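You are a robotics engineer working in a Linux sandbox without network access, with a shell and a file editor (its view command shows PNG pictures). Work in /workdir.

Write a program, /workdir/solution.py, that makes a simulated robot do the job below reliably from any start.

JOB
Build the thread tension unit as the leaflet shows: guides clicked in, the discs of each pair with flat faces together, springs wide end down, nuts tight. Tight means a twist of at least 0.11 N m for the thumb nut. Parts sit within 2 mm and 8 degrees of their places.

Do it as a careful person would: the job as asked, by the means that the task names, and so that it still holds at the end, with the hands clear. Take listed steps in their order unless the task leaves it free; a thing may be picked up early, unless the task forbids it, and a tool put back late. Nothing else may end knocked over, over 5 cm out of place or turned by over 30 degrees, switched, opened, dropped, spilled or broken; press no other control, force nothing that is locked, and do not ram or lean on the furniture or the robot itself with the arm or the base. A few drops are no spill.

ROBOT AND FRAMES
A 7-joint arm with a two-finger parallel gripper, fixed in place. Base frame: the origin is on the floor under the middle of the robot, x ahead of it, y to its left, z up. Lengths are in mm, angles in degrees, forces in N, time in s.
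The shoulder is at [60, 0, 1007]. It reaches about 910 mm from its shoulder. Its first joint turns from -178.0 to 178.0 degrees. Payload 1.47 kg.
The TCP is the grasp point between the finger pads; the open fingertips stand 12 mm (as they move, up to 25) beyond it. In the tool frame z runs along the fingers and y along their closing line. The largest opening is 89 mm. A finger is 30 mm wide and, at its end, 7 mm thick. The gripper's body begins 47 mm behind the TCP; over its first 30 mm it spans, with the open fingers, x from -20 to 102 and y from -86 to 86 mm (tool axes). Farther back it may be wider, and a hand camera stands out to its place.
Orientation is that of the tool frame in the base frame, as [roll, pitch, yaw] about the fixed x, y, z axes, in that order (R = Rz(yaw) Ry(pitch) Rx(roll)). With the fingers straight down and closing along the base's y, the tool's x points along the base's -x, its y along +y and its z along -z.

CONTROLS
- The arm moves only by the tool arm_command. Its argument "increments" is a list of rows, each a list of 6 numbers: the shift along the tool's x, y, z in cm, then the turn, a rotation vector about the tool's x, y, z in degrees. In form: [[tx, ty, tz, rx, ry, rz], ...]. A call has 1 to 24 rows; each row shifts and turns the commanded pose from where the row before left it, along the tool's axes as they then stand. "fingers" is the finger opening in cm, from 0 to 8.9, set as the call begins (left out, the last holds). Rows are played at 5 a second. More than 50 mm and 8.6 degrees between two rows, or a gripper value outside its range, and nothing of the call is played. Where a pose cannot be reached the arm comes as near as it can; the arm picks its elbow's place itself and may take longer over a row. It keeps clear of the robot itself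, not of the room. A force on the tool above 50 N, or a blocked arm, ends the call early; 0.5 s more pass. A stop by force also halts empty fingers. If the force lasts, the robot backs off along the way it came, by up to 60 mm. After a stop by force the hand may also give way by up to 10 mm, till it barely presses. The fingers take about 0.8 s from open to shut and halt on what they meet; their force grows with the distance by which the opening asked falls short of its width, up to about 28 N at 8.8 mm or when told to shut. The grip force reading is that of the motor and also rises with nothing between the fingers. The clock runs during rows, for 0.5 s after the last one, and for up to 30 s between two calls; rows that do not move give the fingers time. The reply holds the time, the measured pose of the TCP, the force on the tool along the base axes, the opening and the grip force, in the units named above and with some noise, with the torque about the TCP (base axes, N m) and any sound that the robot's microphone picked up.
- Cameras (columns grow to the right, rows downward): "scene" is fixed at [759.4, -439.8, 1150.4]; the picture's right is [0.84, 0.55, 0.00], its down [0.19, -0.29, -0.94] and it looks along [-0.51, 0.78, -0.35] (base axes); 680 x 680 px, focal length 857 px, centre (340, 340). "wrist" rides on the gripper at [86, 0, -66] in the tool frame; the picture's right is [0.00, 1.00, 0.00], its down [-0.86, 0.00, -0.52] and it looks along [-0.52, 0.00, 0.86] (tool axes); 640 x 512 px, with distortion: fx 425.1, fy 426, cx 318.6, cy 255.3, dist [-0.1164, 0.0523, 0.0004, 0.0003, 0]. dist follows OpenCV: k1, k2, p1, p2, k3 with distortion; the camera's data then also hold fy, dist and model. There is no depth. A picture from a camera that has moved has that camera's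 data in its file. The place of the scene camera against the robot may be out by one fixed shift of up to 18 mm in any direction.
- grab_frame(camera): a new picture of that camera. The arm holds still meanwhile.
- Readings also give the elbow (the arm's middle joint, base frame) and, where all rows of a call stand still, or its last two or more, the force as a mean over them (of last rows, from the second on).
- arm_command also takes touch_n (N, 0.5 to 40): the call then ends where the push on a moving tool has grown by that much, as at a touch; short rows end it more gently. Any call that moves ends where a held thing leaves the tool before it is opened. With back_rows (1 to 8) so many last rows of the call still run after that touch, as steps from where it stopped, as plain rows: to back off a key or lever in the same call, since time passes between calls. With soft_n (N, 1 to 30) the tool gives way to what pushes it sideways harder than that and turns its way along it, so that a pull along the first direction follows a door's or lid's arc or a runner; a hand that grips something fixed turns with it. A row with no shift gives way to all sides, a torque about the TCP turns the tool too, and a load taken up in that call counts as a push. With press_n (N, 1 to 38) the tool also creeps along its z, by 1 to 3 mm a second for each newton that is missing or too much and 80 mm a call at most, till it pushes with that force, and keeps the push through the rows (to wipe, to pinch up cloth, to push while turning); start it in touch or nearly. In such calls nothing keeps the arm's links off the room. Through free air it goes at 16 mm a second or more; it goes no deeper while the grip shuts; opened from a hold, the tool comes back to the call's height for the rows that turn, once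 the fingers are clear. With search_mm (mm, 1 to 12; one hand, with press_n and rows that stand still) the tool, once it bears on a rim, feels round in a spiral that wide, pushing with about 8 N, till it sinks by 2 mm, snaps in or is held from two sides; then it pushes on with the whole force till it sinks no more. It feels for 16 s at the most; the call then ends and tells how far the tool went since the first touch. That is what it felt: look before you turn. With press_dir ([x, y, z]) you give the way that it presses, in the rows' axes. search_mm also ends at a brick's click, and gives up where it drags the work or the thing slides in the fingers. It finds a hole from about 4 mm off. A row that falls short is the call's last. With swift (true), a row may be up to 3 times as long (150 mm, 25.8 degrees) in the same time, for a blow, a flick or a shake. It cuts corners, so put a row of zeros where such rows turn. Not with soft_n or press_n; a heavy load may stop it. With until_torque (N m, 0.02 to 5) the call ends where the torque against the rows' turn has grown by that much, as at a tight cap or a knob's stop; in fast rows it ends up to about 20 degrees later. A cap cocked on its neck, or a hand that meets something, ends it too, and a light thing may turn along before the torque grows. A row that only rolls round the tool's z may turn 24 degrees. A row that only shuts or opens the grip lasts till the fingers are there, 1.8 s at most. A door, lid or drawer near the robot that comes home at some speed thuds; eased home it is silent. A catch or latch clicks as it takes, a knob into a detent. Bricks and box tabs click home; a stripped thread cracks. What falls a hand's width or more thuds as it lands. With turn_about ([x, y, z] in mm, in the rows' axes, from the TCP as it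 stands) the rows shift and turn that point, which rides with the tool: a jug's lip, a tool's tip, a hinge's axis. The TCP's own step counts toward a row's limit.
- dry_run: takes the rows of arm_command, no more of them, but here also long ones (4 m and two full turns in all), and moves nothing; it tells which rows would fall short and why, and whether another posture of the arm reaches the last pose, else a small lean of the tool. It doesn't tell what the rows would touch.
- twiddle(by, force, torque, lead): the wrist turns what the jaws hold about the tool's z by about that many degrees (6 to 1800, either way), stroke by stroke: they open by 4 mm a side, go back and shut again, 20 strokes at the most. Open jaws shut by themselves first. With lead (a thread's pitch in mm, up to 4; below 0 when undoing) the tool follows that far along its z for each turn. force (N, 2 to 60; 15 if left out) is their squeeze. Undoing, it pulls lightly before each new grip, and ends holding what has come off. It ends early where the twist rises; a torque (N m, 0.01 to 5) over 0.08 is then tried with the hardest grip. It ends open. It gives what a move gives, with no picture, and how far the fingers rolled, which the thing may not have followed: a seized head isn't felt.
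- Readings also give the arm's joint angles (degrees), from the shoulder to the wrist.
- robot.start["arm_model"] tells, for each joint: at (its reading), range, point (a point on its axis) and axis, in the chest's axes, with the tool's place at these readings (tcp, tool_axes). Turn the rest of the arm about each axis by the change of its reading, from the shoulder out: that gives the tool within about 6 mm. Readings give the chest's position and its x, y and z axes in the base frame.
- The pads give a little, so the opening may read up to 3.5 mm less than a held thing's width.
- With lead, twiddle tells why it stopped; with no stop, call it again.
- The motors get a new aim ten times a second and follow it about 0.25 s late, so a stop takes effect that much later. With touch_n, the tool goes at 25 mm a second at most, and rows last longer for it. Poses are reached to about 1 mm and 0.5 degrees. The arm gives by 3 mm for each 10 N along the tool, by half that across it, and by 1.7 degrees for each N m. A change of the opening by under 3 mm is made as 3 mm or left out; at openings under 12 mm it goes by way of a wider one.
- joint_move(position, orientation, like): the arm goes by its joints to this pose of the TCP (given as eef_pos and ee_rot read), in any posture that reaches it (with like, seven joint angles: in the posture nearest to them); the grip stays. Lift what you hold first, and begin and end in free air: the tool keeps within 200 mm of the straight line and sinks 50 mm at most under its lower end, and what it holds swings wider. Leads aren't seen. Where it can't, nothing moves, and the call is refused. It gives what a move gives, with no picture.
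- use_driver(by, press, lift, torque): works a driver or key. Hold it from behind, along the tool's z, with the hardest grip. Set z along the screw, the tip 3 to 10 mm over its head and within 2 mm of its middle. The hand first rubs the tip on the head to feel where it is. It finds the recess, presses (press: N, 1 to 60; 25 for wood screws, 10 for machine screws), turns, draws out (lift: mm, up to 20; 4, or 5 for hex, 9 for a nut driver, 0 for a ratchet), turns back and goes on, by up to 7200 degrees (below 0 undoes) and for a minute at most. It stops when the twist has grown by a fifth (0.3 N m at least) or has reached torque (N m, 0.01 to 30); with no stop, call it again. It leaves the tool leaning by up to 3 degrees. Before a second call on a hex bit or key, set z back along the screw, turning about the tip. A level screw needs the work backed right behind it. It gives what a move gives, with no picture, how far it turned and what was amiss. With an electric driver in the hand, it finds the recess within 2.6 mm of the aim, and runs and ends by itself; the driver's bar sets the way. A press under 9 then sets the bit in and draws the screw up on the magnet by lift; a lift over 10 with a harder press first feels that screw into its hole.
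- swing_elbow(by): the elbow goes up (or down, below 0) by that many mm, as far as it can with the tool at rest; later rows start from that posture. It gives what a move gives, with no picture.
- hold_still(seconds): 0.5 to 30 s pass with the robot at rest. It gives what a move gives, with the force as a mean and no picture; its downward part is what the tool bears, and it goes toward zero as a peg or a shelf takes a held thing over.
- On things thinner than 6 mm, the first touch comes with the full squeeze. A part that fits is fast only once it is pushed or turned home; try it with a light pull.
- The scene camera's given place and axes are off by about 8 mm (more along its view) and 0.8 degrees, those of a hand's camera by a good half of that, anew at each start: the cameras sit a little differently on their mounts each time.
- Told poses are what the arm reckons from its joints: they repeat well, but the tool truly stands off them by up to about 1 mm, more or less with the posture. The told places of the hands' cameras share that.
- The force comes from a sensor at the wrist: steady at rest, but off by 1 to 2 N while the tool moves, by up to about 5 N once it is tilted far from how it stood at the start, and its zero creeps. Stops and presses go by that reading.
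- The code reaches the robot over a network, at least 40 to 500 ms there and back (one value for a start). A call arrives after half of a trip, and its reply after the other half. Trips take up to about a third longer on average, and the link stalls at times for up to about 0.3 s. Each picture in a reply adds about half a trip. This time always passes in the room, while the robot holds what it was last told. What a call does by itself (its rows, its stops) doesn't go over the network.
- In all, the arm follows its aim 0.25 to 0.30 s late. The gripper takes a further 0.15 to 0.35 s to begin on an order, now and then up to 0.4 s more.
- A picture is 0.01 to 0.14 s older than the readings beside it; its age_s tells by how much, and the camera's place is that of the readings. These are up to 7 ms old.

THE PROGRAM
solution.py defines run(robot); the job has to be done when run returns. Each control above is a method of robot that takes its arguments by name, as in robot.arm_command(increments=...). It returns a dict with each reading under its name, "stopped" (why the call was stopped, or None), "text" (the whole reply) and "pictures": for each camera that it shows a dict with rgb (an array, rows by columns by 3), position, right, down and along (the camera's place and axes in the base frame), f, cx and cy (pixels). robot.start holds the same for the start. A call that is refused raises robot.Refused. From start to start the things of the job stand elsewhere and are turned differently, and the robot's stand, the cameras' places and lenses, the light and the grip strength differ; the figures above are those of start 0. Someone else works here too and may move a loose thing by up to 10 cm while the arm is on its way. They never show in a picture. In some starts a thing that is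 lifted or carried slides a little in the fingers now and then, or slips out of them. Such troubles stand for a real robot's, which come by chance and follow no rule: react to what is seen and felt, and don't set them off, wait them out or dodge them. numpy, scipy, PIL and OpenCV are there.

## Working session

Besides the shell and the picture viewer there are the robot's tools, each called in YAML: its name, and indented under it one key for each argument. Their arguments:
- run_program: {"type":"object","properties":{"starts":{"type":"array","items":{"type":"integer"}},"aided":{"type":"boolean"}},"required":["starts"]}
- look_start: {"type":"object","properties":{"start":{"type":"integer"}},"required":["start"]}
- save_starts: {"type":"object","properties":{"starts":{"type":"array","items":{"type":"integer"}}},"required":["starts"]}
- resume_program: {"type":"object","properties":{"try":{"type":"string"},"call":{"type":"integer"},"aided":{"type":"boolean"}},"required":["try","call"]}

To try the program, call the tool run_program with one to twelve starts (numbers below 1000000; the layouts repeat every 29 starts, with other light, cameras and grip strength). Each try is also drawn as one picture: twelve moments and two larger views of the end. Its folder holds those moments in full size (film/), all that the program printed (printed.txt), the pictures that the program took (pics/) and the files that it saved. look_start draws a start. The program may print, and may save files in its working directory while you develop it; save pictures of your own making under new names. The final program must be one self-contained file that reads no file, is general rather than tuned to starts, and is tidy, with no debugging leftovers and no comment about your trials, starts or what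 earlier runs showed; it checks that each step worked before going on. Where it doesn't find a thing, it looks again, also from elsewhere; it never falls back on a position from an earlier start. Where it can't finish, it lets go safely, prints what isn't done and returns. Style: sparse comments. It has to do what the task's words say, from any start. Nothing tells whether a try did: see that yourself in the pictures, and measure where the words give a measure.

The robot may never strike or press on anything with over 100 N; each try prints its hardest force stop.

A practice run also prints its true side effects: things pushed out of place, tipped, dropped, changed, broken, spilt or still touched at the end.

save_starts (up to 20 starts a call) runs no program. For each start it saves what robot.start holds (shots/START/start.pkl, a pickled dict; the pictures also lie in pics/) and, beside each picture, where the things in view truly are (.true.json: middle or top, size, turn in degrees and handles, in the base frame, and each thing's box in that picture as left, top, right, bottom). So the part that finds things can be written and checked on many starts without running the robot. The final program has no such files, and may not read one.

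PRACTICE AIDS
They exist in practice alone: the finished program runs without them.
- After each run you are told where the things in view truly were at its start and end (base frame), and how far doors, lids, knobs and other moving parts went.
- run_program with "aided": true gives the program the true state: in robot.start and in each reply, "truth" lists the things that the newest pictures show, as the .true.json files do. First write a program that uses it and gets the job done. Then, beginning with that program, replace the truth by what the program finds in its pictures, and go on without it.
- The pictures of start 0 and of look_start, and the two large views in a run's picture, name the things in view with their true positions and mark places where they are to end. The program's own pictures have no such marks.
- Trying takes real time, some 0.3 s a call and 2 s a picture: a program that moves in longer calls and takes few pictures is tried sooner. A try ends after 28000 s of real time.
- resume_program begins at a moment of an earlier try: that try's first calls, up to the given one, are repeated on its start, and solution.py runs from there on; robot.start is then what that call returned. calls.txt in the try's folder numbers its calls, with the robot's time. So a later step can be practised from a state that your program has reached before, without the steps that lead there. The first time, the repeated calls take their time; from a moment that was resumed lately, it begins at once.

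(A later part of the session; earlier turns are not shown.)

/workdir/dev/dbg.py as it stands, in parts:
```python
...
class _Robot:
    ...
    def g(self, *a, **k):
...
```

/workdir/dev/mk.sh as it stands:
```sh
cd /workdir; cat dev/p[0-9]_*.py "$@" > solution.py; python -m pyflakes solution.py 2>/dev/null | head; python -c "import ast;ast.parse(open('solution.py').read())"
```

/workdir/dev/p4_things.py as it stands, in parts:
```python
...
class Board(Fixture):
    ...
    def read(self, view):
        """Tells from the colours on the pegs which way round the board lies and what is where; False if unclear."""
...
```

run_program:
  starts: [71,68]

```text
start 71: the program ran to its end; ended at 979 s after 473 calls; force stops 0; side effects: none; picture: runs/032_start71/film.png
truly, at the start (base frame, mm): tension block middle [393.0, 32.0, 780.0], turned -14.0 degrees; felt washer middle [405.0, 340.0, 763.0], turned 71.0 degrees; tension disc middle [330.0, 307.0, 760.0], turned 71.0 degrees; tension disc middle [366.0, 412.0, 763.0], turned 71.0 degrees; brass collar middle [387.0, 288.0, 763.0], turned 71.0 degrees; cone spring middle [312.0, 255.0, 768.0], turned 71.0 degrees; stop washer middle [423.0, 392.0, 763.0], turned 71.0 degrees; felt washer middle [295.0, -149.0, 763.0], turned 108.0 degrees; tension disc middle [335.0, -78.0, 760.0], turned 108.0 degrees; tension disc middle [369.0, -183.0, 763.0], turned 108.0 degrees; brass collar middle [278.0, -96.0, 763.0], turned 108.0 degrees; cone spring middle [311.0, -201.0, 768.0], turned 108.0 degrees; stop washer middle [328.0, -254.0, 763.0], turned 108.0 degrees; thumb nut middle [348.0, 360.0, 768.0], turned 71.0 degrees; thread guide middle [515.0, 104.0, 747.0], turned 51.0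 degrees; thumb nut middle [352.0, -131.0, 768.0], turned 108.0 degrees
truly, at the end (base frame, mm): tension block middle [393.0, 32.0, 780.0], turned -14.0 degrees; tension disc middle [424.0, 27.0, 780.0], turned 31.0 degrees; tension disc middle [423.0, 26.0, 785.0], turned 32.0 degrees; cone spring middle [423.0, 27.0, 797.0], turned 8.0 degrees; tension disc middle [363.0, 42.0, 780.0], turned 125.0 degrees; tension disc middle [363.0, 41.0, 785.0], turned 154.0 degrees; brass collar middle [363.0, 41.0, 787.0], turned 107.0 degrees; cone spring middle [362.0, 42.0, 797.0], turned 145.0 degrees; thumb nut middle [423.0, 26.0, 815.0], turned 18.0 degrees; thread guide middle [459.0, 17.0, 781.0], turned 75.0 degrees; thumb nut middle [363.0, 41.0, 815.0], turned 87.0 degrees; thread guide middle [327.0, 50.0, 781.0], turned 75.0 degrees; tension unit leaflet middle [619.0, 54.0, 885.0], turned -89.0 degrees; peg board middle [332.0, -166.0, 754.0], turned -72.0 degrees; peg board middle [368.0, 324.0, 754.0], turned -109.0 degrees

start 68: the program ran to its end; ended at 992 s after 473 calls; force stops 0; side effects: none; picture: runs/032_start68/film.png
truly, at the start (base frame, mm): tension block middle [550.0, 86.0, 780.0], turned -138.0 degrees; felt washer middle [628.0, 346.0, 763.0], turned 94.0 degrees; tension disc middle [572.0, 287.0, 760.0], turned 94.0 degrees; tension disc middle [565.0, 397.0, 763.0], turned 94.0 degrees; brass collar middle [632.0, 291.0, 763.0], turned 94.0 degrees; cone spring middle [576.0, 232.0, 768.0], turned 94.0 degrees; stop washer middle [625.0, 401.0, 763.0], turned 94.0 degrees; felt washer middle [510.0, -146.0, 763.0], turned 80.0 degrees; tension disc middle [578.0, -102.0, 760.0], turned 80.0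 degrees; tension disc middle [559.0, -210.0, 763.0], turned 80.0 degrees; brass collar middle [519.0, -91.0, 763.0], turned 80.0 degrees; cone spring middle [500.0, -200.0, 768.0], turned 80.0 degrees; stop washer middle [490.0, -254.0, 763.0], turned 80.0 degrees; thumb nut middle [569.0, 342.0, 768.0], turned 94.0 degrees; thread guide middle [494.0, 299.0, 747.0], turned 26.0 degrees; thumb nut middle [569.0, -156.0, 768.0], turned 80.0 degrees
truly, at the end (base frame, mm): tension block middle [550.0, 86.0, 780.0], turned -138.0 degrees; tension disc middle [529.0, 64.0, 780.0], turned 70.0 degrees; tension disc middle [529.0, 64.0, 785.0], turned 52.0 degrees; brass collar middle [528.0, 64.0, 787.0], turned 98.0 degrees; cone spring middle [527.0, 63.0, 797.0], turned 101.0 degrees; stop washer middle [528.0, 64.0, 806.0], turned 112.0 degrees; tension disc middle [575.0, 105.0, 780.0], turned 113.0 degrees; tension disc middle [574.0, 105.0, 785.0], turned 114.0 degrees; brass collar middle [575.0, 105.0, 787.0], turned 139.0 degrees; cone spring middle [574.0, 104.0, 797.0], turned 132.0 degrees; stop washer middle [574.0, 105.0, 806.0], turned 112.0 degrees; thumb nut middle [528.0, 64.0, 815.0], turned 58.0 degrees; thread guide middle [501.0, 39.0, 781.0], turned 116.0 degrees; thumb nut middle [575.0, 105.0, 815.0], turned 102.0 degrees; thread guide middle [602.0, 130.0, 781.0], turned 75.0 degrees; tension unit leaflet middle [790.0, 182.0, 885.0], turned -98.0 degrees
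```

```bash
cd /workdir; python dev/an.py 032 | grep -v "fit recognise\|NOTE lay_out" | cut -c1-200; grep -h "held " runs/032_start71/trace.txt | cut -c1-80; grep -h "fit sits\|twi" runs/032_start71/trace.txt | cut -c1-210; tail -c 300 solution.py
```

```text
##### 032_start68
  guide -1 74 | pic15 survey
  guide -1 74 | pic20 TROUBLE travel there is no clear way for the arm
  upper disc 1 228 | pic38 fit measure [-2.39 -4.16] 0.57 51
  thumb nut 1 410 | pic62 #427 arm {'touch_n': 5.5} [531.7, 63.7, 839.0] F [-0.1, 1.4, -1.2] w 21.9 {'NOTE width was': 23.1}
##### 032_start71
  guide 1 43 | pic13 TROUBLE travel there is no clear way for the arm
  guide 1 43 | pic16 REFUSED joint_move it found no way there; nothing moved
  guide 1 43 | pic16 REFUSED joint_move it found no way there; nothing moved
  guide -1 105 | pic18 TROUBLE travel there is no clear way for the arm
   held guide [-7.35 -0.   18.93] 89.8 14.0
   held guide [-3.6   0.   30.45] -40.1 13.6
   held guide [-2.05 -0.   18.46] 90.1 14.0
   held guide [-3.6  -0.   29.41] -40.0 13.6
   held felt washer [-1.23 -0.   17.46] -10.1 17.1
   held felt washer [-1.49 -0.   17.81] -10.1 17.1
   held lower disc [-0.91 -0.   19.36] -9.8 30.1
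   held lower disc [-0.91  0.   20.01] -9.9 30.1
   held upper disc [ 0.87 -0.   18.05] 10.2 29.7
   held upper disc [-1.46  0.   18.11] -10.0 29.7
   held brass collar [-1.93 -0.   17.22] -10.1 17.5
   held brass collar [-1.87  0.   17.32] -9.9 17.5
   held cone spring [-2.32 -0.   12.34] -10.1 18.5
   held cone spring [-2.32 -0.   12.82] -10.0 18.5
   held stop washer [-1.53  0.   18.13] -10.2 17.1
   held stop washer [-1.24  0.   18.34] -10.1 17.1
   held thumb nut [-1.84 -0.   16.63] -10.1 23.1
   held thumb nut [-0.96 -0.   16.8 ] -10.1 23.1
   fit sits [-0.01 -0.33  1.11] 0.82 68
   fit sits [ 0.04 -0.05  0.03] 0.85 68
   fit sits [-0.02  0.27 -0.  ] 0.73 75
   fit sits [-0.52 -0.01  0.06] 0.77 75
   fit sits [-0.11 -0.35 -0.03] 0.77 74
   fit sits [ 0.07 -0.51 -0.64] 0.68 75
   fit sits [-0.03 -0.07 -0.63] 0.72 69
   fit sits [-0.02 -0.37 -0.6 ] 0.68 69
   fit sits [ 0.02  0.86 -0.42] 0.68 68
   fit sits [ 0.39  0.12 -0.01] 0.6 68
   fit sits [0.06 0.07 0.05] 0.79 66
   fit sits [ 0.6  -0.09  0.06] 0.82 66
  #436 twi {'by': 1800} [423.2, 26.4, 837.7] F [0.02, -0.4, 0.16] w 34.3  {'fingers rolled': 1050.0, 'strokes': 7, 'J7': 152.5}
  #437 twi {'by': 1800} [422.7, 25.8, 835.6] F [0.17, 0.11, -0.12] w 34.3  {'fingers rolled': 900.0, 'strokes': 6, 'J7': 151.9}
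  #438 twi {'by': 1800} [422.9, 26.0, 834.4] F [0.23, -0.14, -0.11] w 34.3 the twist at the wrist rose to the torque asked for {'fingers rolled': 219.0, 'strokes': 4, 'J7': -36.5}
   fit sits [0.59 0.52 0.49] 0.76 88
  #463 twi {'by': 1800} [361.9, 41.0, 839.5] F [0.16, -0.17, 0.16] w 36.4  {'fingers rolled': 1110.0, 'strokes': 7, 'J7': 175.2}
  #464 twi {'by': 1800} [362.4, 41.0, 839.1] F [0.18, -0.19, -0.15] w 34.6  {'fingers rolled': 540.0, 'strokes': 5, 'J7': -91.7}
  #465 twi {'by': 1800} [362.5, 40.7, 837.8] F [0.2, -0.31, -0.04] w 36.4 the twist at the wrist rose to the torque asked for {'fingers rolled': 489.0, 'strokes': 5, 'J7': -13.4}
   fit sits [0.34 0.44 0.04] 0.81 88
 return r
    setattr(cls, name, g)
for _n in ('fit', 'build', 'grip', 'lower_onto', 'lay_out', 'touch_top'): _wrap(Job, _n)
for _n in ('locate', 'survey'): _wrap(Bench, _n)
_run = run
def run(robot):
    try: _run(_Robot(robot))
    except Exception: _say(_tb.format_exc()); raise
LEANS = (10, -10)
```

View /workdir/runs/032_start71/film.png

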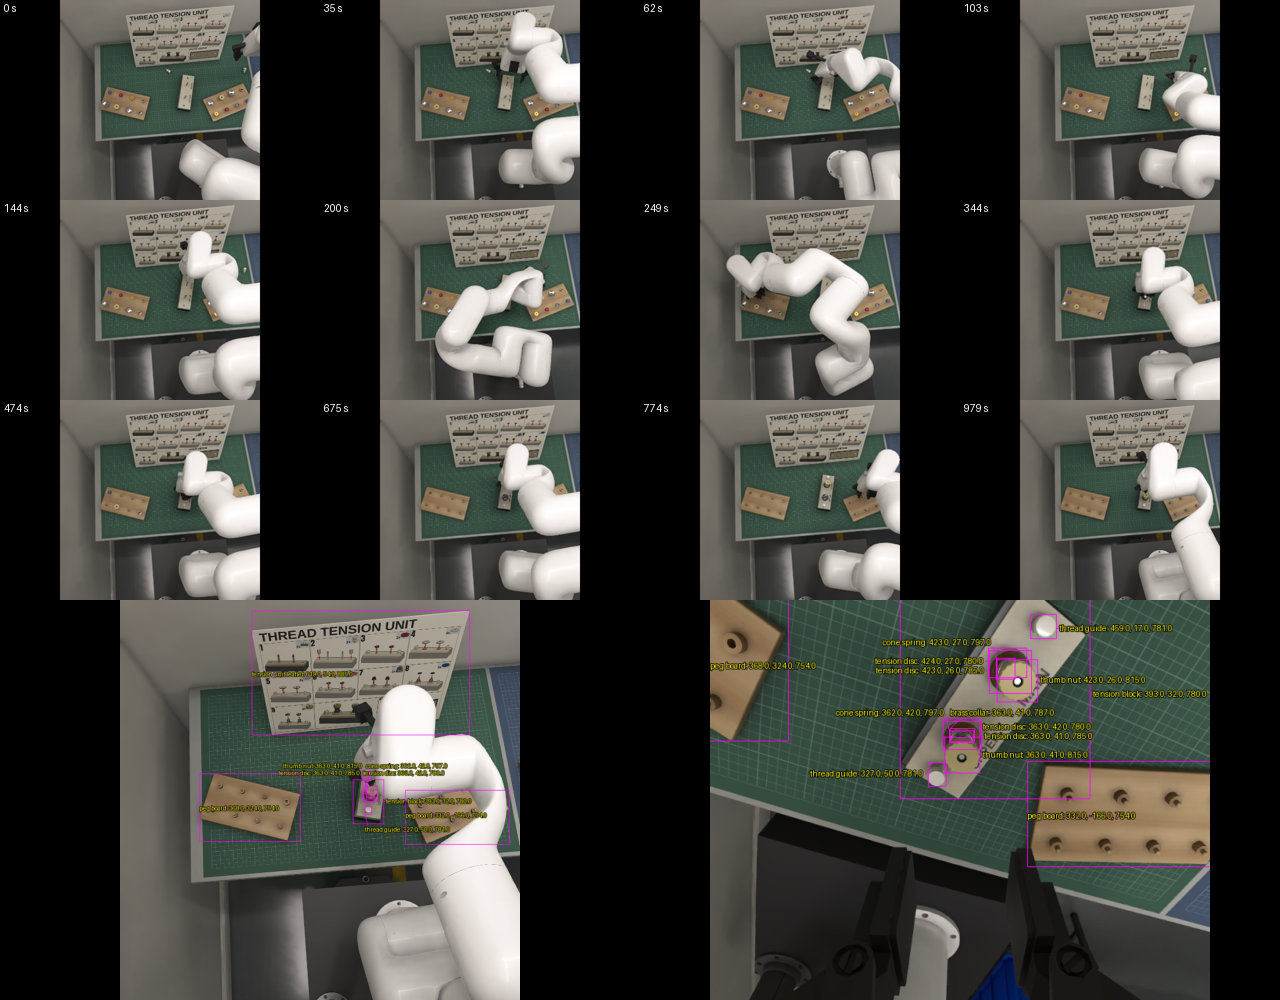

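```bash
cd /workdir && sh dev/mk.sh dev/dbg.py && mkdir -p dev/bak6 && cp dev/p[0-9]_*.py dev/bak6/ && tail -n 2 solution.py
```

```text
    try: _run(_Robot(robot))
    except Exception: _say(_tb.format_exc()); raise
```

run_program:
  starts: [100,97,86,82,83,73,69,81]

```text
start 100: the program ran to its end; ended at 1062 s after 482 calls; force stops 0; side effects: none; picture: runs/033_start100/film.png
truly, at the start (base frame, mm): tension block middle [393.0, 32.0, 780.0], turned -14.0 degrees; felt washer middle [405.0, 340.0, 763.0], turned 71.0 degrees; tension disc middle [330.0, 307.0, 760.0], turned 71.0 degrees; tension disc middle [366.0, 412.0, 763.0], turned 71.0 degrees; brass collar middle [387.0, 288.0, 763.0], turned 71.0 degrees; cone spring middle [312.0, 255.0, 768.0], turned 71.0 degrees; stop washer middle [423.0, 392.0, 763.0], turned 71.0 degrees; felt washer middle [295.0, -149.0, 763.0], turned 108.0 degrees; tension disc middle [335.0, -78.0, 760.0], turned 108.0 degrees; tension disc middle [369.0, -183.0, 763.0], turned 108.0 degrees; brass collar middle [278.0, -96.0, 763.0], turned 108.0 degrees; cone spring middle [311.0, -201.0, 768.0], turned 108.0 degrees; stop washer middle [328.0, -254.0, 763.0], turned 108.0 degrees; thumb nut middle [348.0, 360.0, 768.0], turned 71.0 degrees; thread guide middle [515.0, 104.0, 747.0], turned 51.0 degrees; thumb nut middle [352.0, -131.0, 768.0], turned 108.0 degrees
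truly, at the end (base frame, mm): tension block middle [393.0, 32.0, 780.0], turned -14.0 degrees; tension disc middle [423.0, 27.0, 780.0], turned 21.0 degrees; tension disc middle [423.0, 26.0, 785.0], turned 82.0 degrees; brass collar middle [423.0, 26.0, 787.0], turned 14.0 degrees; cone spring middle [423.0, 27.0, 797.0], turned 3.0 degrees; stop washer middle [423.0, 26.0, 806.0], turned 9.0 degrees; tension disc middle [363.0, 41.0, 780.0], turned 121.0 degrees; tension disc middle [363.0, 41.0, 785.0], turned 141.0 degrees; brass collar middle [363.0, 41.0, 787.0], turned 109.0 degrees; cone spring middle [363.0, 41.0, 797.0], turned 151.0 degrees; stop washer middle [363.0, 41.0, 806.0], turned 139.0 degrees; thumb nut middle [423.0, 26.0, 815.0], turned 13.0 degrees; thread guide middle [459.0, 17.0, 781.0], turned 76.0 degrees; thumb nut middle [363.0, 41.0, 815.0], turned 107.0 degrees; thread guide middle [327.0, 50.0, 781.0], turned -75.0 degrees; tension unit leaflet middle [619.0, 54.0, 885.0], turned -89.0 degrees

start 97: the program ran to its end; ended at 546 s after 409 calls; force stops 0; side effects: none; picture: runs/033_start97/film.png
truly, at the start (base frame, mm): tension block middle [550.0, 86.0, 780.0], turned -138.0 degrees; felt washer middle [628.0, 346.0, 763.0], turned 94.0 degrees; tension disc middle [572.0, 287.0, 760.0], turned 94.0 degrees; tension disc middle [565.0, 397.0, 763.0], turned 94.0 degrees; brass collar middle [632.0, 291.0, 763.0], turned 94.0 degrees; cone spring middle [576.0, 232.0, 768.0], turned 94.0 degrees; stop washer middle [625.0, 401.0, 763.0], turned 94.0 degrees; felt washer middle [510.0, -146.0, 763.0], turned 80.0 degrees; tension disc middle [578.0, -102.0, 760.0], turned 80.0 degrees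; tension disc middle [559.0, -210.0, 763.0], turned 80.0 degrees; brass collar middle [519.0, -91.0, 763.0], turned 80.0 degrees; cone spring middle [500.0, -200.0, 768.0], turned 80.0 degrees; stop washer middle [490.0, -254.0, 763.0], turned 80.0 degrees; thumb nut middle [569.0, 342.0, 768.0], turned 94.0 degrees; thread guide middle [494.0, 299.0, 747.0], turned 26.0 degrees; thumb nut middle [569.0, -156.0, 768.0], turned 80.0 degrees
truly, at the end (base frame, mm): tension block middle [550.0, 86.0, 780.0], turned -138.0 degrees; tension disc middle [574.0, 105.0, 780.0], turned 87.0 degrees; tension disc middle [575.0, 105.0, 785.0], turned 87.0 degrees; brass collar middle [575.0, 105.0, 786.0], turned 103.0 degrees; cone spring middle [576.0, 232.0, 768.0], turned 94.0 degrees; stop washer middle [625.0, 401.0, 763.0], turned 94.0 degrees; tension disc middle [528.0, 64.0, 780.0], turned 116.0 degrees; tension disc middle [528.0, 63.0, 785.0], turned 117.0 degrees; brass collar middle [529.0, 64.0, 786.0], turned 134.0 degrees; cone spring middle [527.0, 64.0, 796.0], turned 132.0 degrees; stop washer middle [490.0, -254.0, 763.0], turned 80.0 degrees; thumb nut middle [569.0, 342.0, 768.0], turned 94.0 degrees; thread guide middle [501.0, 39.0, 781.0], turned 115.0 degrees; thumb nut middle [569.0, -156.0, 768.0], turned 80.0 degrees; thread guide middle [602.0, 130.0, 781.0], turned 77.0 degrees; peg board middle [600.0, 317.0, 754.0], turned -86.0 degrees
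Stopped: a cone spring is not to be found.
Not done: cone spring, cone spring, stop washer, stop washer, thumb nut, thumb nut

start 86: the program ran to its end; ended at 9 s after 13 calls; force stops 0; side effects: none; picture: runs/033_start86/film.png
truly, at the start (base frame, mm): tension block middle [390.0, 423.0, 780.0], turned 42.0 degrees; felt washer middle [285.0, 631.0, 763.0], turned 141.0 degrees; tension disc middle [291.0, 549.0, 760.0], turned 141.0 degrees; tension disc middle [205.0, 618.0, 763.0], turned 141.0 degrees; brass collar middle [328.0, 596.0, 763.0], turned 141.0 degrees; cone spring middle [334.0, 515.0, 768.0], turned 141.0 degrees; stop washer middle [242.0, 665.0, 763.0], turned 141.0 degrees; felt washer middle [505.0, 201.0, 763.0], turned 140.0 degrees; tension disc middle [502.0, 282.0, 760.0], turned 140.0 degrees; tension disc middle [586.0, 211.0, 763.0], turned 140.0 degrees; brass collar middle [463.0, 236.0, 763.0], turned 140.0 degrees; cone spring middle [547.0, 165.0, 768.0], turned 140.0 degrees; stop washer middle [589.0, 129.0, 763.0], turned 140.0 degrees; thumb nut middle [248.0, 584.0, 768.0], turned 141.0 degrees; thread guide middle [202.0, 477.0, 747.0], turned -16.0 degrees; thumb nut middle [544.0, 246.0, 768.0], turned 140.0 degrees
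truly, at the end (base frame, mm): tension block middle [390.0, 423.0, 780.0], turned 42.0 degrees; felt washer middle [285.0, 631.0, 763.0], turned 141.0 degrees; tension disc middle [291.0, 549.0, 760.0], turned 141.0 degrees; tension disc middle [205.0, 618.0, 763.0], turned 141.0 degrees; brass collar middle [328.0, 596.0, 763.0], turned 141.0 degrees; cone spring middle [334.0, 515.0, 768.0], turned 141.0 degrees; stop washer middle [242.0, 665.0, 763.0], turned 141.0 degrees; felt washer middle [505.0, 201.0, 763.0], turned 140.0 degrees; tension disc middle [502.0, 282.0, 760.0], turned 140.0 degrees; tension disc middle [586.0, 211.0, 763.0], turned 140.0 degrees; brass collar middle [463.0, 236.0, 763.0], turned 140.0 degrees; cone spring middle [547.0, 165.0, 768.0], turned 140.0 degrees; stop washer middle [589.0, 129.0, 763.0], turned 140.0 degrees; thumb nut middle [248.0, 584.0, 768.0], turned 141.0 degrees; thread guide middle [202.0, 477.0, 747.0], turned -16.0 degrees; thumb nut middle [544.0, 246.0, 768.0], turned 140.0 degrees
Stopped: the mat is not in sight.
Not done: guide, guide, felt washer, felt washer, lower disc, lower disc, upper disc, upper disc, brass collar, brass collar, cone spring, cone spring, stop washer, stop washer, thumb nut, thumb nut

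start 82: the program ran to its end; ended at 516 s after 328 calls; force stops 0; side effects: none; picture: runs/033_start82/film.png
truly, at the start (base frame, mm): tension block middle [517.0, 86.0, 780.0], turned 130.0 degrees; felt washer middle [579.0, 344.0, 763.0], turned 98.0 degrees; tension disc middle [527.0, 281.0, 760.0], turned 98.0 degrees; tension disc middle [512.0, 390.0, 763.0], turned 98.0 degrees; brass collar middle [586.0, 289.0, 763.0], turned 98.0 degrees; cone spring middle [534.0, 227.0, 768.0], turned 98.0 degrees; stop washer middle [572.0, 398.0, 763.0], turned 98.0 degrees; felt washer middle [585.0, -137.0, 763.0], turned 90.0 degrees; tension disc middle [645.0, -82.0, 760.0], turned 90.0 degrees; tension disc middle [646.0, -192.0, 763.0], turned 90.0 degrees; brass collar middle [585.0, -82.0, 763.0], turned 90.0 degrees; cone spring middle [586.0, -192.0, 768.0], turned 90.0 degrees; stop washer middle [586.0, -247.0, 763.0], turned 90.0 degrees; thumb nut middle [520.0, 336.0, 768.0], turned 98.0 degrees; thread guide middle [643.0, 33.0, 747.0], turned -115.0 degrees; thumb nut middle [645.0, -137.0, 768.0], turned 90.0 degrees
truly, at the end (base frame, mm): tension block middle [517.0, 86.0, 780.0], turned 130.0 degrees; tension disc middle [535.0, 61.0, 780.0], turned 25.0 degrees; tension disc middle [535.0, 61.0, 785.0], turned 25.0 degrees; brass collar middle [586.0, 289.0, 763.0], turned 98.0 degrees; cone spring middle [534.0, 227.0, 768.0], turned 98.0 degrees; tension disc middle [495.0, 108.0, 780.0], turned 115.0 degrees; tension disc middle [495.0, 108.0, 785.0], turned 87.0 degrees; brass collar middle [495.0, 108.0, 786.0], turned 126.0 degrees; cone spring middle [586.0, -192.0, 768.0], turned 90.0 degrees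; stop washer middle [586.0, -247.0, 763.0], turned 90.0 degrees; thumb nut middle [520.0, 336.0, 768.0], turned 98.0 degrees; thread guide middle [472.0, 136.0, 781.0], turned 0.0 degrees; thumb nut middle [645.0, -137.0, 768.0], turned 90.0 degrees; thread guide middle [559.0, 32.0, 781.0], turned 15.0 degrees; peg board middle [616.0, -164.0, 754.0], turned -90.0 degrees; tension unit leaflet middle [785.0, 77.0, 885.0], turned -97.0 degrees
Stopped: a brass collar is not to be found.
Not done: brass collar, brass collar, cone spring, cone spring, stop washer, stop washer, thumb nut, thumb nut

start 83: the program ran to its end; ended at 916 s after 446 calls; force stops 0; side effects: none; picture: runs/033_start83/film.png
truly, at the start (base frame, mm): tension block middle [296.0, -352.0, 780.0], turned 121.0 degrees; felt washer middle [518.0, -123.0, 763.0], turned 6.0 degrees; tension disc middle [457.0, -70.0, 760.0], turned 6.0 degrees; tension disc middle [566.0, -58.0, 763.0], turned 6.0 degrees; brass collar middle [463.0, -129.0, 763.0], turned 6.0 degrees; cone spring middle [402.0, -76.0, 768.0], turned 6.0 degrees; stop washer middle [573.0, -117.0, 763.0], turned 6.0 degrees; felt washer middle [118.0, -446.0, 763.0], turned 61.0 degrees; tension disc middle [197.0, -427.0, 760.0], turned 61.0 degrees; tension disc middle [143.0, -523.0, 763.0], turned 61.0 degrees; brass collar middle [145.0, -398.0, 763.0], turned 61.0 degrees; cone spring middle [91.0, -494.0, 768.0], turned 61.0 degrees; stop washer middle [64.0, -542.0, 763.0], turned 61.0 degrees; thumb nut middle [512.0, -64.0, 768.0], turned 6.0 degrees; thread guide middle [618.0, -184.0, 747.0], turned 119.0 degrees; thumb nut middle [170.0, -475.0, 768.0], turned 61.0 degrees
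truly, at the end (base frame, mm): tension block middle [296.0, -352.0, 780.0], turned 121.0 degrees; tension disc middle [278.0, -326.0, 780.0], turned -29.0 degrees; tension disc middle [279.0, -326.0, 785.0], turned -29.0 degrees; brass collar middle [279.0, -326.0, 787.0], turned -31.0 degrees; cone spring middle [279.0, -326.0, 797.0], turned -44.0 degrees; stop washer middle [279.0, -326.0, 806.0], turned -34.0 degrees; tension disc middle [310.0, -379.0, 780.0], turned 61.0 degrees; tension disc middle [310.0, -380.0, 785.0], turned 90.0 degrees; brass collar middle [311.0, -379.0, 787.0], turned 90.0 degrees; cone spring middle [310.0, -380.0, 797.0], turned 98.0 degrees; stop washer middle [311.0, -379.0, 806.0], turned 96.0 degrees; thumb nut middle [279.0, -326.0, 815.0], turned -57.0 degrees; thread guide middle [260.0, -294.0, 781.0], turned 61.0 degrees; thumb nut middle [310.0, -380.0, 815.0], turned 88.0 degrees; thread guide middle [329.0, -411.0, 781.0], turned -120.0 degrees; tension unit leaflet middle [480.0, -448.0, 885.0], turned -136.0 degrees

start 73: the program ran to its end; ended at 939 s after 414 calls; force stops 0; side effects: none; picture: runs/033_start73/film.png
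truly, at the start (base frame, mm): tension block middle [422.0, 456.0, 780.0], turned -43.0 degrees; felt washer middle [152.0, 595.0, 763.0], turned 132.0 degrees; tension disc middle [145.0, 514.0, 760.0], turned 132.0 degrees; tension disc middle [71.0, 595.0, 763.0], turned 132.0 degrees; brass collar middle [189.0, 554.0, 763.0], turned 132.0 degrees; cone spring middle [182.0, 473.0, 768.0], turned 132.0 degrees; stop washer middle [115.0, 636.0, 763.0], turned 132.0 degrees; felt washer middle [442.0, 223.0, 763.0], turned 128.0 degrees; tension disc middle [456.0, 303.0, 760.0], turned 128.0 degrees; tension disc middle [523.0, 216.0, 763.0], turned 128.0 degrees; brass collar middle [408.0, 266.0, 763.0], turned 128.0 degrees; cone spring middle [476.0, 179.0, 768.0], turned 128.0 degrees; stop washer middle [510.0, 136.0, 763.0], turned 128.0 degrees; thumb nut middle [108.0, 554.0, 768.0], turned 132.0 degrees; thread guide middle [284.0, 432.0, 747.0], turned 42.0 degrees; thumb nut middle [489.0, 259.0, 768.0], turned 128.0 degrees
truly, at the end (base frame, mm): tension block middle [422.0, 456.0, 780.0], turned -43.0 degrees; tension disc middle [446.0, 436.0, 780.0], turned -178.0 degrees; tension disc middle [446.0, 436.0, 785.0], turned -178.0 degrees; brass collar middle [446.0, 436.0, 787.0], turned 139.0 degrees; cone spring middle [446.0, 436.0, 797.0], turned -155.0 degrees; stop washer middle [446.0, 436.0, 806.0], turned 128.0 degrees; tension disc middle [401.0, 478.0, 780.0], turned -149.0 degrees; tension disc middle [401.0, 479.0, 785.0], turned -149.0 degrees; brass collar middle [401.0, 478.0, 787.0], turned 137.0 degrees; cone spring middle [401.0, 478.0, 797.0], turned -133.0 degrees; stop washer middle [400.0, 478.0, 806.0], turned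 159.0 degrees; thumb nut middle [446.0, 436.0, 815.0], turned 118.0 degrees; thread guide middle [473.0, 411.0, 781.0], turned -16.0 degrees; thumb nut middle [401.0, 478.0, 815.0], turned 132.0 degrees; thread guide middle [374.0, 503.0, 781.0], turned 122.0 degrees; tension unit leaflet middle [468.0, 617.0, 885.0], turned -48.0 degrees

start 69: the program ran to its end; ended at 924 s after 429 calls; force stops 0; side effects: none; picture: runs/033_start69/film.png
truly, at the start (base frame, mm): tension block middle [409.0, 212.0, 780.0], turned -130.0 degrees; felt washer middle [200.0, 462.0, 763.0], turned 154.0 degrees; tension disc middle [222.0, 384.0, 760.0], turned 154.0 degrees; tension disc middle [124.0, 433.0, 763.0], turned 154.0 degrees; brass collar middle [249.0, 438.0, 763.0], turned 154.0 degrees; cone spring middle [271.0, 359.0, 768.0], turned 154.0 degrees; stop washer middle [150.0, 487.0, 763.0], turned 154.0 degrees; felt washer middle [556.0, 140.0, 763.0], turned 131.0 degrees; tension disc middle [565.0, 220.0, 760.0], turned 131.0 degrees; tension disc middle [637.0, 138.0, 763.0], turned 131.0 degrees; brass collar middle [520.0, 181.0, 763.0], turned 131.0 degrees; cone spring middle [592.0, 98.0, 768.0], turned 131.0 degrees; stop washer middle [629.0, 57.0, 763.0], turned 131.0 degrees; thumb nut middle [173.0, 408.0, 768.0], turned 154.0 degrees; thread guide middle [388.0, 418.0, 747.0], turned 100.0 degrees; thumb nut middle [601.0, 179.0, 768.0], turned 131.0 degrees
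truly, at the end (base frame, mm): tension block middle [409.0, 213.0, 780.0], turned -130.0 degrees; tension disc middle [431.0, 235.0, 780.0], turned 125.0 degrees; tension disc middle [430.0, 235.0, 785.0], turned 95.0 degrees; brass collar middle [430.0, 235.0, 787.0], turned 138.0 degrees; cone spring middle [431.0, 235.0, 797.0], turned 140.0 degrees; stop washer middle [430.0, 235.0, 806.0], turned 114.0 degrees; tension disc middle [391.0, 187.0, 780.0], turned -174.0 degrees; tension disc middle [391.0, 188.0, 785.0], turned 156.0 degrees; brass collar middle [391.0, 187.0, 787.0], turned 153.0 degrees; cone spring middle [391.0, 187.0, 797.0], turned 156.0 degrees; stop washer middle [391.0, 188.0, 806.0], turned 166.0 degrees; thumb nut middle [430.0, 235.0, 815.0], turned 141.0 degrees; thread guide middle [367.0, 159.0, 781.0], turned -15.0 degrees; thumb nut middle [391.0, 187.0, 815.0], turned -175.0 degrees; thread guide middle [454.0, 264.0, 781.0], turned 176.0 degrees; tension unit leaflet middle [567.0, 396.0, 885.0], turned -48.0 degrees

start 81: the program ran to its end; ended at 923 s after 443 calls; force stops 0; side effects: none; picture: runs/033_start81/film.png
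truly, at the start (base frame, mm): tension block middle [442.0, -97.0, 780.0], turned 161.0 degrees; felt washer middle [490.0, 203.0, 763.0], turned 83.0 degrees; tension disc middle [423.0, 156.0, 760.0], turned 83.0 degrees; tension disc middle [438.0, 265.0, 763.0], turned 83.0 degrees; brass collar middle [483.0, 149.0, 763.0], turned 83.0 degrees; cone spring middle [416.0, 102.0, 768.0], turned 83.0 degrees; stop washer middle [497.0, 258.0, 763.0], turned 83.0 degrees; felt washer middle [375.0, -321.0, 763.0], turned 119.0 degrees; tension disc middle [402.0, -244.0, 760.0], turned 119.0 degrees; tension disc middle [454.0, -341.0, 763.0], turned 119.0 degrees; brass collar middle [349.0, -273.0, 763.0], turned 119.0 degrees; cone spring middle [402.0, -369.0, 768.0], turned 119.0 degrees; stop washer middle [428.0, -418.0, 763.0], turned 119.0 degrees; thumb nut middle [430.0, 211.0, 768.0], turned 83.0 degrees; thread guide middle [430.0, 21.0, 747.0], turned -162.0 degrees; thumb nut middle [428.0, -292.0, 768.0], turned 119.0 degrees
truly, at the end (base frame, mm): tension block middle [442.0, -97.0, 780.0], turned 161.0 degrees; tension disc middle [412.0, -89.0, 780.0], turned 40.0 degrees; tension disc middle [413.0, -89.0, 785.0], turned 51.0 degrees; brass collar middle [412.0, -89.0, 787.0], turned 57.0 degrees; cone spring middle [411.0, -88.0, 797.0], turned 52.0 degrees; stop washer middle [413.0, -89.0, 806.0], turned 47.0 degrees; tension disc middle [471.0, -109.0, 780.0], turned 131.0 degrees; tension disc middle [471.0, -109.0, 785.0], turned 130.0 degrees; brass collar middle [471.0, -109.0, 787.0], turned 142.0 degrees; cone spring middle [471.0, -108.0, 797.0], turned 161.0 degrees; thumb nut middle [412.0, -89.0, 815.0], turned 39.0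 degrees; thread guide middle [377.0, -77.0, 781.0], turned 48.0 degrees; thumb nut middle [471.0, -109.0, 815.0], turned 127.0 degrees; thread guide middle [506.0, -121.0, 781.0], turned -60.0 degrees; tension unit leaflet middle [637.0, 8.0, 885.0], turned -92.0 degrees; peg board middle [415.0, -331.0, 754.0], turned -62.0 degrees
```

```bash
cd /workdir; echo 97; awk '/== fit \[.brass collar., 1/{f=1} f' runs/033_start97/trace.txt | grep -v "recognise" | cut -c1-150 | grep -v "^  #[0-9]* arm {} " | head -52; echo 82;  awk '/== fit \[.upper disc., 1/{f=1} f' runs/033_start82/trace.txt | grep "==\|sits\|top\|NOTE\|TROUBLE\|held\|refit\|see_home" | cut -c1-150 | head -30; echo 86; cat runs/033_start86/trace.txt | cut -c1-150; ls runs/033_start86/pics
```

```text
97
== fit ['brass collar', 1] call 263
#267 pic39 take_from_peg<fetch [519.4 -92.7 814.9] [-10.   0.] w 28.4 t 369 q [-6.  2. -3.]
   fit refit [ 534.96 -178.35   79.67    0.65] 0.8 277
  #269 arm {'touch_n': 5} [519.9, -91.9, 778.8] F [0.2, 0.1, 0.7] w 28.4  
   held brass collar [ 0.34 -0.   14.85] -0.1 18.7
#276 pic40 line_up<set_on_post [528.2  62.6 861.4] [42. -0.] w 18.7 t 380 q [  5.  -1. -33.]
   fit refit [552.2   84.33 221.55  -0.14] 0.84 134
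   fit measure [0.13 0.4 ] 0.93 41
  #278 arm {'touch_n': 5.5} [528.4, 63.4, 831.8] F [-0.3, 0.1, 0.4] w 18.7  
   lowered [528.77  63.56 837.21] 5.4
  #279 arm {'touch_n': 6} [528.7, 63.5, 814.3] F [0.1, 0.0, 0.4] w 18.7  
#282 pic41 see_home<finish [529.3  63.1 864.9] [42. -0.] w 27.5 t 390 q [  5.  -1. -33.]
   fit sits [1.06 0.01 0.1 ] 0.74 69
== fit ['brass collar', -1] call 282
#286 pic42 take_from_peg<fetch [632.3 290.9 814.7] [34. -0.] w 27.5 t 394 q [ 8. -6. -3.]
   fit refit [601.44 316.11 273.8    0.19] 0.81 297
  #288 arm {'touch_n': 5} [633.1, 290.7, 778.3] F [-0.5, 0.4, 0.6] w 27.5  
   held brass collar [ 0.17  0.   14.21] -0.1 18.0
#295 pic43 line_up<set_on_post [574.8 104.9 860.2] [42. -0.] w 18.0 t 405 q [  8.  -3. -28.]
   fit refit [551.69  83.93 221.46  -0.18] 0.84 135
   fit measure [0.03 0.41] 0.92 39
  #299 arm {'touch_n': 5.5} [574.7, 103.9, 831.3] F [0.1, -0.3, 0.4] w 18.0  
   lowered [574.82 104.35 836.53] 5.2
  #300 arm {'touch_n': 6} [575.1, 104.5, 813.9] F [0.0, -0.2, 1.0] w 17.6  
#303 pic44 see_home<finish [574.4 104.5 865.1] [42. -0.] w 27.5 t 417 q [  8.  -3. -28.]
   fit sits [0.29 0.15 0.07] 0.65 69
== fit ['cone spring', 1] call 303
#307 pic45 take_from_peg<fetch [ 500.5 -199.5  815. ] [-10.  -0.] w 30.4 t 421 q [-10.   4. -17.]
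   fit refit [ 534.95 -178.48   79.71    0.66] 0.81 329
  #309 arm {'touch_n': 5} [501.0, -200.2, 779.8] F [-0.1, -0.1, 0.9] w 30.4  
   held cone spring [-0.34  0.   10.54] -0.1 19.6
#316 pic46 line_up<set_on_post [528.2  63.4 862.5] [41.  0.] w 19.6 t 433 q [  6.  -1. -33.]
   fit refit [551.96  84.21 221.51  -0.03] 0.88 131
   fit measure [0.91 1.86] 0.8 44
  #320 arm {'touch_n': 5.5} [528.9, 63.4, 833.1] F [0.0, -0.2, 0.7] w 19.6  
   lowered [529.01  63.9  838.01] 4.9
  #321 arm {'touch_n': 6} [528.8, 64.1, 814.1] F [-0.1, -0.1, 0.6] w 19.6  
#324 pic47 see_home<finish [529.3  64.1 865.2] [41.  0.] w 29.3 t 445 q [  6.  -1. -33.]
   fit sits [1.27 1.91 3.52] 0.7 69
   NOTE does not sit 1.0
  #328 arm {'touch_n': 4} [529.2, 64.0, 829.1] F [-0.7, 0.6, 4.1] w 8.8  
   top None
#335 pic48 look_at<search_near [518.   62.8 826.8] [8. 0.] w 88.9 t 460 q [ 5. -2.  1.]
#338 pic49 look_at<search_near [502.4  43.4 862.3] [ 6. -0.] w 88.9 t 462 q [ 4. -0.  0.]
#341 pic50 look_at<search_near [477.   49.2 862.6] [ 7. -0.] w 88.9 t 464 q [5. 0. 0.]
#344 pic51 look_at<search_near [571.2 132.3 862.4] [15. -0.] w 88.9 t 466 q [ 8. -3.  2.]
#347 pic52 look_at<search_near [571.2 118.  863.1] [104.  -0.] w 88.9 t 470 q [ 20.  -8. -86.]
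#350 pic53 look_at<search_near [404.  -24.3 827. ] [-4.  0.] w 88.9 t 475 q [10.  3. -2.]
   survey
#353 pic54 survey<g [ 340.4 -241.3 1089.9] [-40.  35.] w 88.9 t 479 q [-15. -20.  15.]
#356 pic55 survey<g [ 422.8  -68.6 1089.8] [-11.  35.] w 88.9 t 482 q [ -7. -10.   8.]
#359 pic56 survey<g [ 409.6  122.2 1089.7] [19. 35.] w 88.9 t 484 q [-1. -1.  0.]
82
== fit ['upper disc', 1] call 215
   fit refit [ 615.89 -163.85   90.31    0.77] 0.89 321
   held upper disc [-0.01 -0.   14.73] 0.1 29.7
   fit refit [514.79  84.35 130.03   0.06] 0.86 146
#234 pic35 see_home<finish [494.1 108.1 864. ] [-35.  -0.] w 38.7 t 381 q [-2.  0. 49.]
   fit sits [-0.17 -0.39  0.04] 0.69 75
== fit ['upper disc', -1] call 234
   fit refit [552.39 312.85 277.4    0.44] 0.73 259
   held upper disc [-0.23  0.   14.87] -0.1 29.7
   fit refit [514.96  84.58 129.97  -0.15] 0.8 158
#255 pic38 see_home<finish [534.3  60.9 864.6] [-35.  -0.] w 38.7 t 414 q [-4.  1. 41.]
   fit sits [-0.    0.33  0.29] 0.73 75
== fit ['brass collar', 1] call 255
   fit refit [ 615.75 -163.67   90.27    0.99] 0.71 226
   held brass collar [-0.12  0.   14.31] -0.1 18.9
   fit refit [514.59  84.19 129.94   0.18] 0.92 184
#274 pic41 see_home<finish [495.  108.4 864.5] [40. -0.] w 27.6 t 443 q [  7.  -1. -25.]
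   fit sits [2.65 1.82 3.31] 0.72 69
   NOTE does not sit 0.9
   top None
  TROUBLE seek a brass collar is not to be found
86
  #4 joint_move [ 90. -22.   3. 124.   1.  78.  -1.]
  #8 joint_move [ 90. -22.   3. 124.   1.  78.  -1.]
  #12 joint_move [ 90. -22.   3. 124.   1.  78.  -1.]
  TROUBLE face_the_mat the mat is not in sight
  #13 arm {} [36.9, 366.0, 1056.5] F [0.07, 0.16, -0.08] w 88.8  
  TROUBLE travel there is no clear way for the arm
000_scene.json
000_scene.png
000_wrist.json
000_wrist.png
001_scene.json
001_scene.png
005_scene.json
005_scene.png
009_scene.json
009_scene.png
```

```bash
cd /workdir && python - <<'EOF'
import cv2,numpy as np,json
d='runs/033_start86/pics/'
ims=[cv2.resize(cv2.imread(d+f),(420,420)) for f in ('000_scene.png','009_scene.png')]+[cv2.resize(cv2.imread(d+'000_wrist.png'),(525,420))]
cv2.imwrite('dev/m1.png',np.hstack(ims)); print(open(d+'009_scene.json').read()[:400])
EOF
awk '/== fit \[.brass collar., 1/{f=1} f' runs/033_start82/trace.txt | grep -A3 "does not sit" | cut -c1-150
```

```text
{"position": [557.8, -361.2, 1336.2], "right": [0.9554, 0.2952, 0.0], "down": [0.1713, -0.5543, -0.8145], "along": [-0.2405, 0.7782, -0.5801], "f": 780.8, "cx": 340.0, "cy": 340.0, "age_s": 0.086}
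   NOTE does not sit 0.9
  #278 arm {'touch_n': 4} [494.8, 108.3, 813.7] F [-0.7, -0.7, 2.9] w 9.6  
   top None
  #280 arm {} [494.8, 108.1, 865.3] F [0.24, -0.23, -0.16] w 9.6  
```

View /workdir/dev/m1.png

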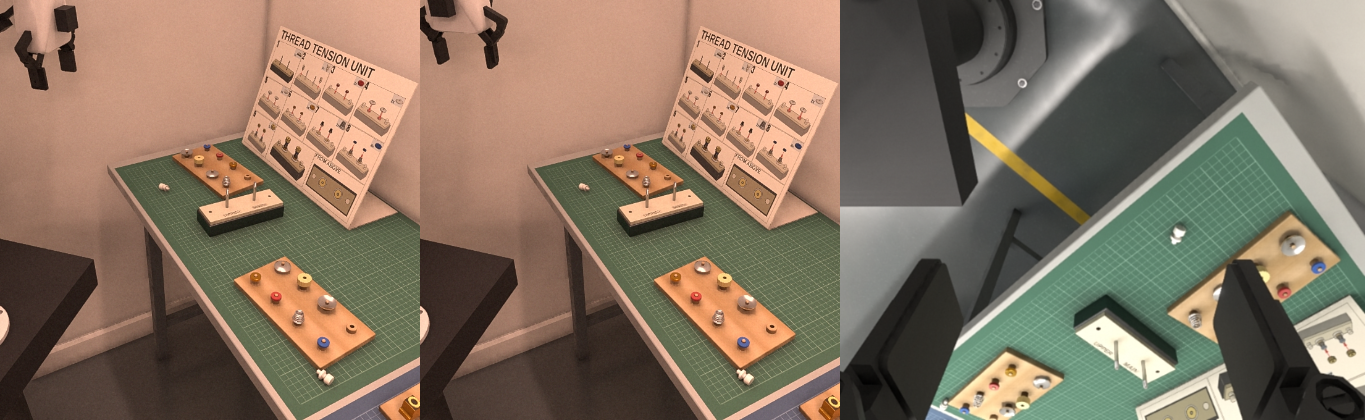

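save_starts:
  starts: [86,200,201,202,203,204,205,206,207,208,209,210,211,212,213,214,215,216,217,218]

```text
shots/86: start.pkl, pics/000_scene.true.json, pics/000_wrist.true.json
shots/200: start.pkl, pics/000_scene.true.json, pics/000_wrist.true.json
shots/201: start.pkl, pics/000_scene.true.json, pics/000_wrist.true.json
shots/202: start.pkl, pics/000_scene.true.json, pics/000_wrist.true.json
shots/203: start.pkl, pics/000_scene.true.json, pics/000_wrist.true.json
shots/204: start.pkl, pics/000_scene.true.json, pics/000_wrist.true.json
shots/205: start.pkl, pics/000_scene.true.json, pics/000_wrist.true.json
shots/206: start.pkl, pics/000_scene.true.json, pics/000_wrist.true.json
shots/207: start.pkl, pics/000_scene.true.json, pics/000_wrist.true.json
shots/208: start.pkl, pics/000_scene.true.json, pics/000_wrist.true.json
shots/209: start.pkl, pics/000_scene.true.json, pics/000_wrist.true.json
shots/210: start.pkl, pics/000_scene.true.json, pics/000_wrist.true.json
shots/211: start.pkl, pics/000_scene.true.json, pics/000_wrist.true.json
shots/212: start.pkl, pics/000_scene.true.json, pics/000_wrist.true.json
shots/213: start.pkl, pics/000_scene.true.json, pics/000_wrist.true.json
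shots/214: start.pkl, pics/000_scene.true.json, pics/000_wrist.true.json
shots/215: start.pkl, pics/000_scene.true.json, pics/000_wrist.true.json
shots/216: start.pkl, pics/000_scene.true.json, pics/000_wrist.true.json
shots/217: start.pkl, pics/000_scene.true.json, pics/000_wrist.true.json
shots/218: start.pkl, pics/000_scene.true.json, pics/000_wrist.true.json
```

save_starts:
  starts: [219,220,221,222,223,224,225,226,227,228,229,230,231,232,233,234,235,236,237,238]

```text
shots/219: start.pkl, pics/000_scene.true.json, pics/000_wrist.true.json
shots/220: start.pkl, pics/000_scene.true.json, pics/000_wrist.true.json
shots/221: start.pkl, pics/000_scene.true.json, pics/000_wrist.true.json
shots/222: start.pkl, pics/000_scene.true.json, pics/000_wrist.true.json
shots/223: start.pkl, pics/000_scene.true.json, pics/000_wrist.true.json
shots/224: start.pkl, pics/000_scene.true.json, pics/000_wrist.true.json
shots/225: start.pkl, pics/000_scene.true.json, pics/000_wrist.true.json
shots/226: start.pkl, pics/000_scene.true.json, pics/000_wrist.true.json
shots/227: start.pkl, pics/000_scene.true.json, pics/000_wrist.true.json
shots/228: start.pkl, pics/000_scene.true.json, pics/000_wrist.true.json
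shots/229: start.pkl, pics/000_scene.true.json, pics/000_wrist.true.json
shots/230: start.pkl, pics/000_scene.true.json, pics/000_wrist.true.json
shots/231: start.pkl, pics/000_scene.true.json, pics/000_wrist.true.json
shots/232: start.pkl, pics/000_scene.true.json, pics/000_wrist.true.json
shots/233: start.pkl, pics/000_scene.true.json, pics/000_wrist.true.json
shots/234: start.pkl, pics/000_scene.true.json, pics/000_wrist.true.json
shots/235: start.pkl, pics/000_scene.true.json, pics/000_wrist.true.json
shots/236: start.pkl, pics/000_scene.true.json, pics/000_wrist.true.json
shots/237: start.pkl, pics/000_scene.true.json, pics/000_wrist.true.json
shots/238: start.pkl, pics/000_scene.true.json, pics/000_wrist.true.json
```

save_starts:
  starts: [239,240,241,242,243,244,245,246,247,248,249,250,251,252,253,254,255,256,257,258]

```text
shots/239: start.pkl, pics/000_scene.true.json, pics/000_wrist.true.json
shots/240: start.pkl, pics/000_scene.true.json, pics/000_wrist.true.json
shots/241: start.pkl, pics/000_scene.true.json, pics/000_wrist.true.json
shots/242: start.pkl, pics/000_scene.true.json, pics/000_wrist.true.json
shots/243: start.pkl, pics/000_scene.true.json, pics/000_wrist.true.json
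shots/244: start.pkl, pics/000_scene.true.json, pics/000_wrist.true.json
shots/245: start.pkl, pics/000_scene.true.json, pics/000_wrist.true.json
shots/246: start.pkl, pics/000_scene.true.json, pics/000_wrist.true.json
shots/247: start.pkl, pics/000_scene.true.json, pics/000_wrist.true.json
shots/248: start.pkl, pics/000_scene.true.json, pics/000_wrist.true.json
shots/249: start.pkl, pics/000_scene.true.json, pics/000_wrist.true.json
shots/250: start.pkl, pics/000_scene.true.json, pics/000_wrist.true.json
shots/251: start.pkl, pics/000_scene.true.json, pics/000_wrist.true.json
shots/252: start.pkl, pics/000_scene.true.json, pics/000_wrist.true.json
shots/253: start.pkl, pics/000_scene.true.json, pics/000_wrist.true.json
shots/254: start.pkl, pics/000_scene.true.json, pics/000_wrist.true.json
shots/255: start.pkl, pics/000_scene.true.json, pics/000_wrist.true.json
shots/256: start.pkl, pics/000_scene.true.json, pics/000_wrist.true.json
shots/257: start.pkl, pics/000_scene.true.json, pics/000_wrist.true.json
shots/258: start.pkl, pics/000_scene.true.json, pics/000_wrist.true.json
```

```bash
cd /workdir && cat > dev/t53.py <<'EOF'
import sys,glob; sys.path.insert(0,'dev')
from load import *
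# level of the mat (bluest mode of greenish pixels) in start pictures of all shots and runs
files={}
for f in glob.glob('shots/*/pics/000_*.png')+glob.glob('runs/0[23]*/pics/000_*.png'):
    s=f.split('/')[1].split('start')[-1]
    if '031_' in f: continue
    files[(int(s),f.split('_')[-1][:-4])]=f
rows=[]
for (s,cam),f in sorted(files.items()):
    rgb=cv2.GaussianBlur(cv2.imread(f)[...,::-1].astype(np.float32),(0,0),0.7); r,g,b=np.moveaxis(np.log(rgb+6),2,0)
    m=(r+b-2*g<-0.3)&(g>3.5); w=(r-b)[m]
    h=np.histogram(w,np.arange(-1.5,1.51,.05))[0]; h=np.convolve(h,np.ones(5),'same')
    k=h.argmax(); c=-1.475+.05*k; mm=m&(np.abs(r-b-c)<.2)
    rows.append((cam,s,c,int(mm.sum()),np.median(g[mm]),np.median((r+b-2*g)[mm])) if mm.any() else (cam,s,0,0,0,0))
for cam in('scene','wrist'):
    R=[r for r in rows if r[0]==cam and r[3]>3000]; print(cam,len(R),'few:',[(r[1],r[3]) for r in rows if r[0]==cam and r[3]<=3000])
    for k,n in((2,'r-b'),(4,'g'),(5,'sum')):
        S=sorted(R,key=lambda r:r[k]); print('  ',n,[(r[1],round(float(r[k]),2)) for r in S[:5]+S[-7:]])
EOF
python dev/t53.py
```

```text
scene 133 few: []
   r-b [(26, -0.32), (73, -0.27), (74, -0.27), (227, -0.27), (249, -0.27), (252, 0.02), (6, 0.07), (39, 0.07), (68, 0.07), (200, 0.07), (219, 0.07), (86, 0.27)]
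   g [(38, 4.24), (35, 4.3), (71, 4.34), (226, 4.39), (97, 4.4), (68, 4.77), (5, 4.77), (32, 4.78), (234, 4.8), (241, 4.82), (217, 4.9), (70, 4.9)]
   sum [(255, -0.56), (25, -0.56), (211, -0.55), (5, -0.55), (229, -0.55), (38, -0.44), (24, -0.44), (72, -0.44), (60, -0.44), (22, -0.44), (26, -0.43), (86, -0.35)]
wrist 133 few: []
   r-b [(81, -0.38), (73, -0.32), (74, -0.32), (38, -0.27), (60, -0.27), (69, 0.02), (97, 0.02), (219, 0.02), (242, 0.02), (14, 0.07), (245, 0.07), (220, 0.12)]
   g [(100, 4.16), (14, 4.2), (9, 4.21), (51, 4.22), (212, 4.27), (32, 4.84), (24, 4.87), (246, 4.89), (217, 4.9), (72, 4.9), (12, 4.94), (86, 4.94)]
   sum [(35, -0.58), (252, -0.57), (58, -0.57), (16, -0.56), (255, -0.56), (100, -0.45), (257, -0.45), (256, -0.45), (52, -0.45), (26, -0.44), (34, -0.44), (22, -0.42)]
```

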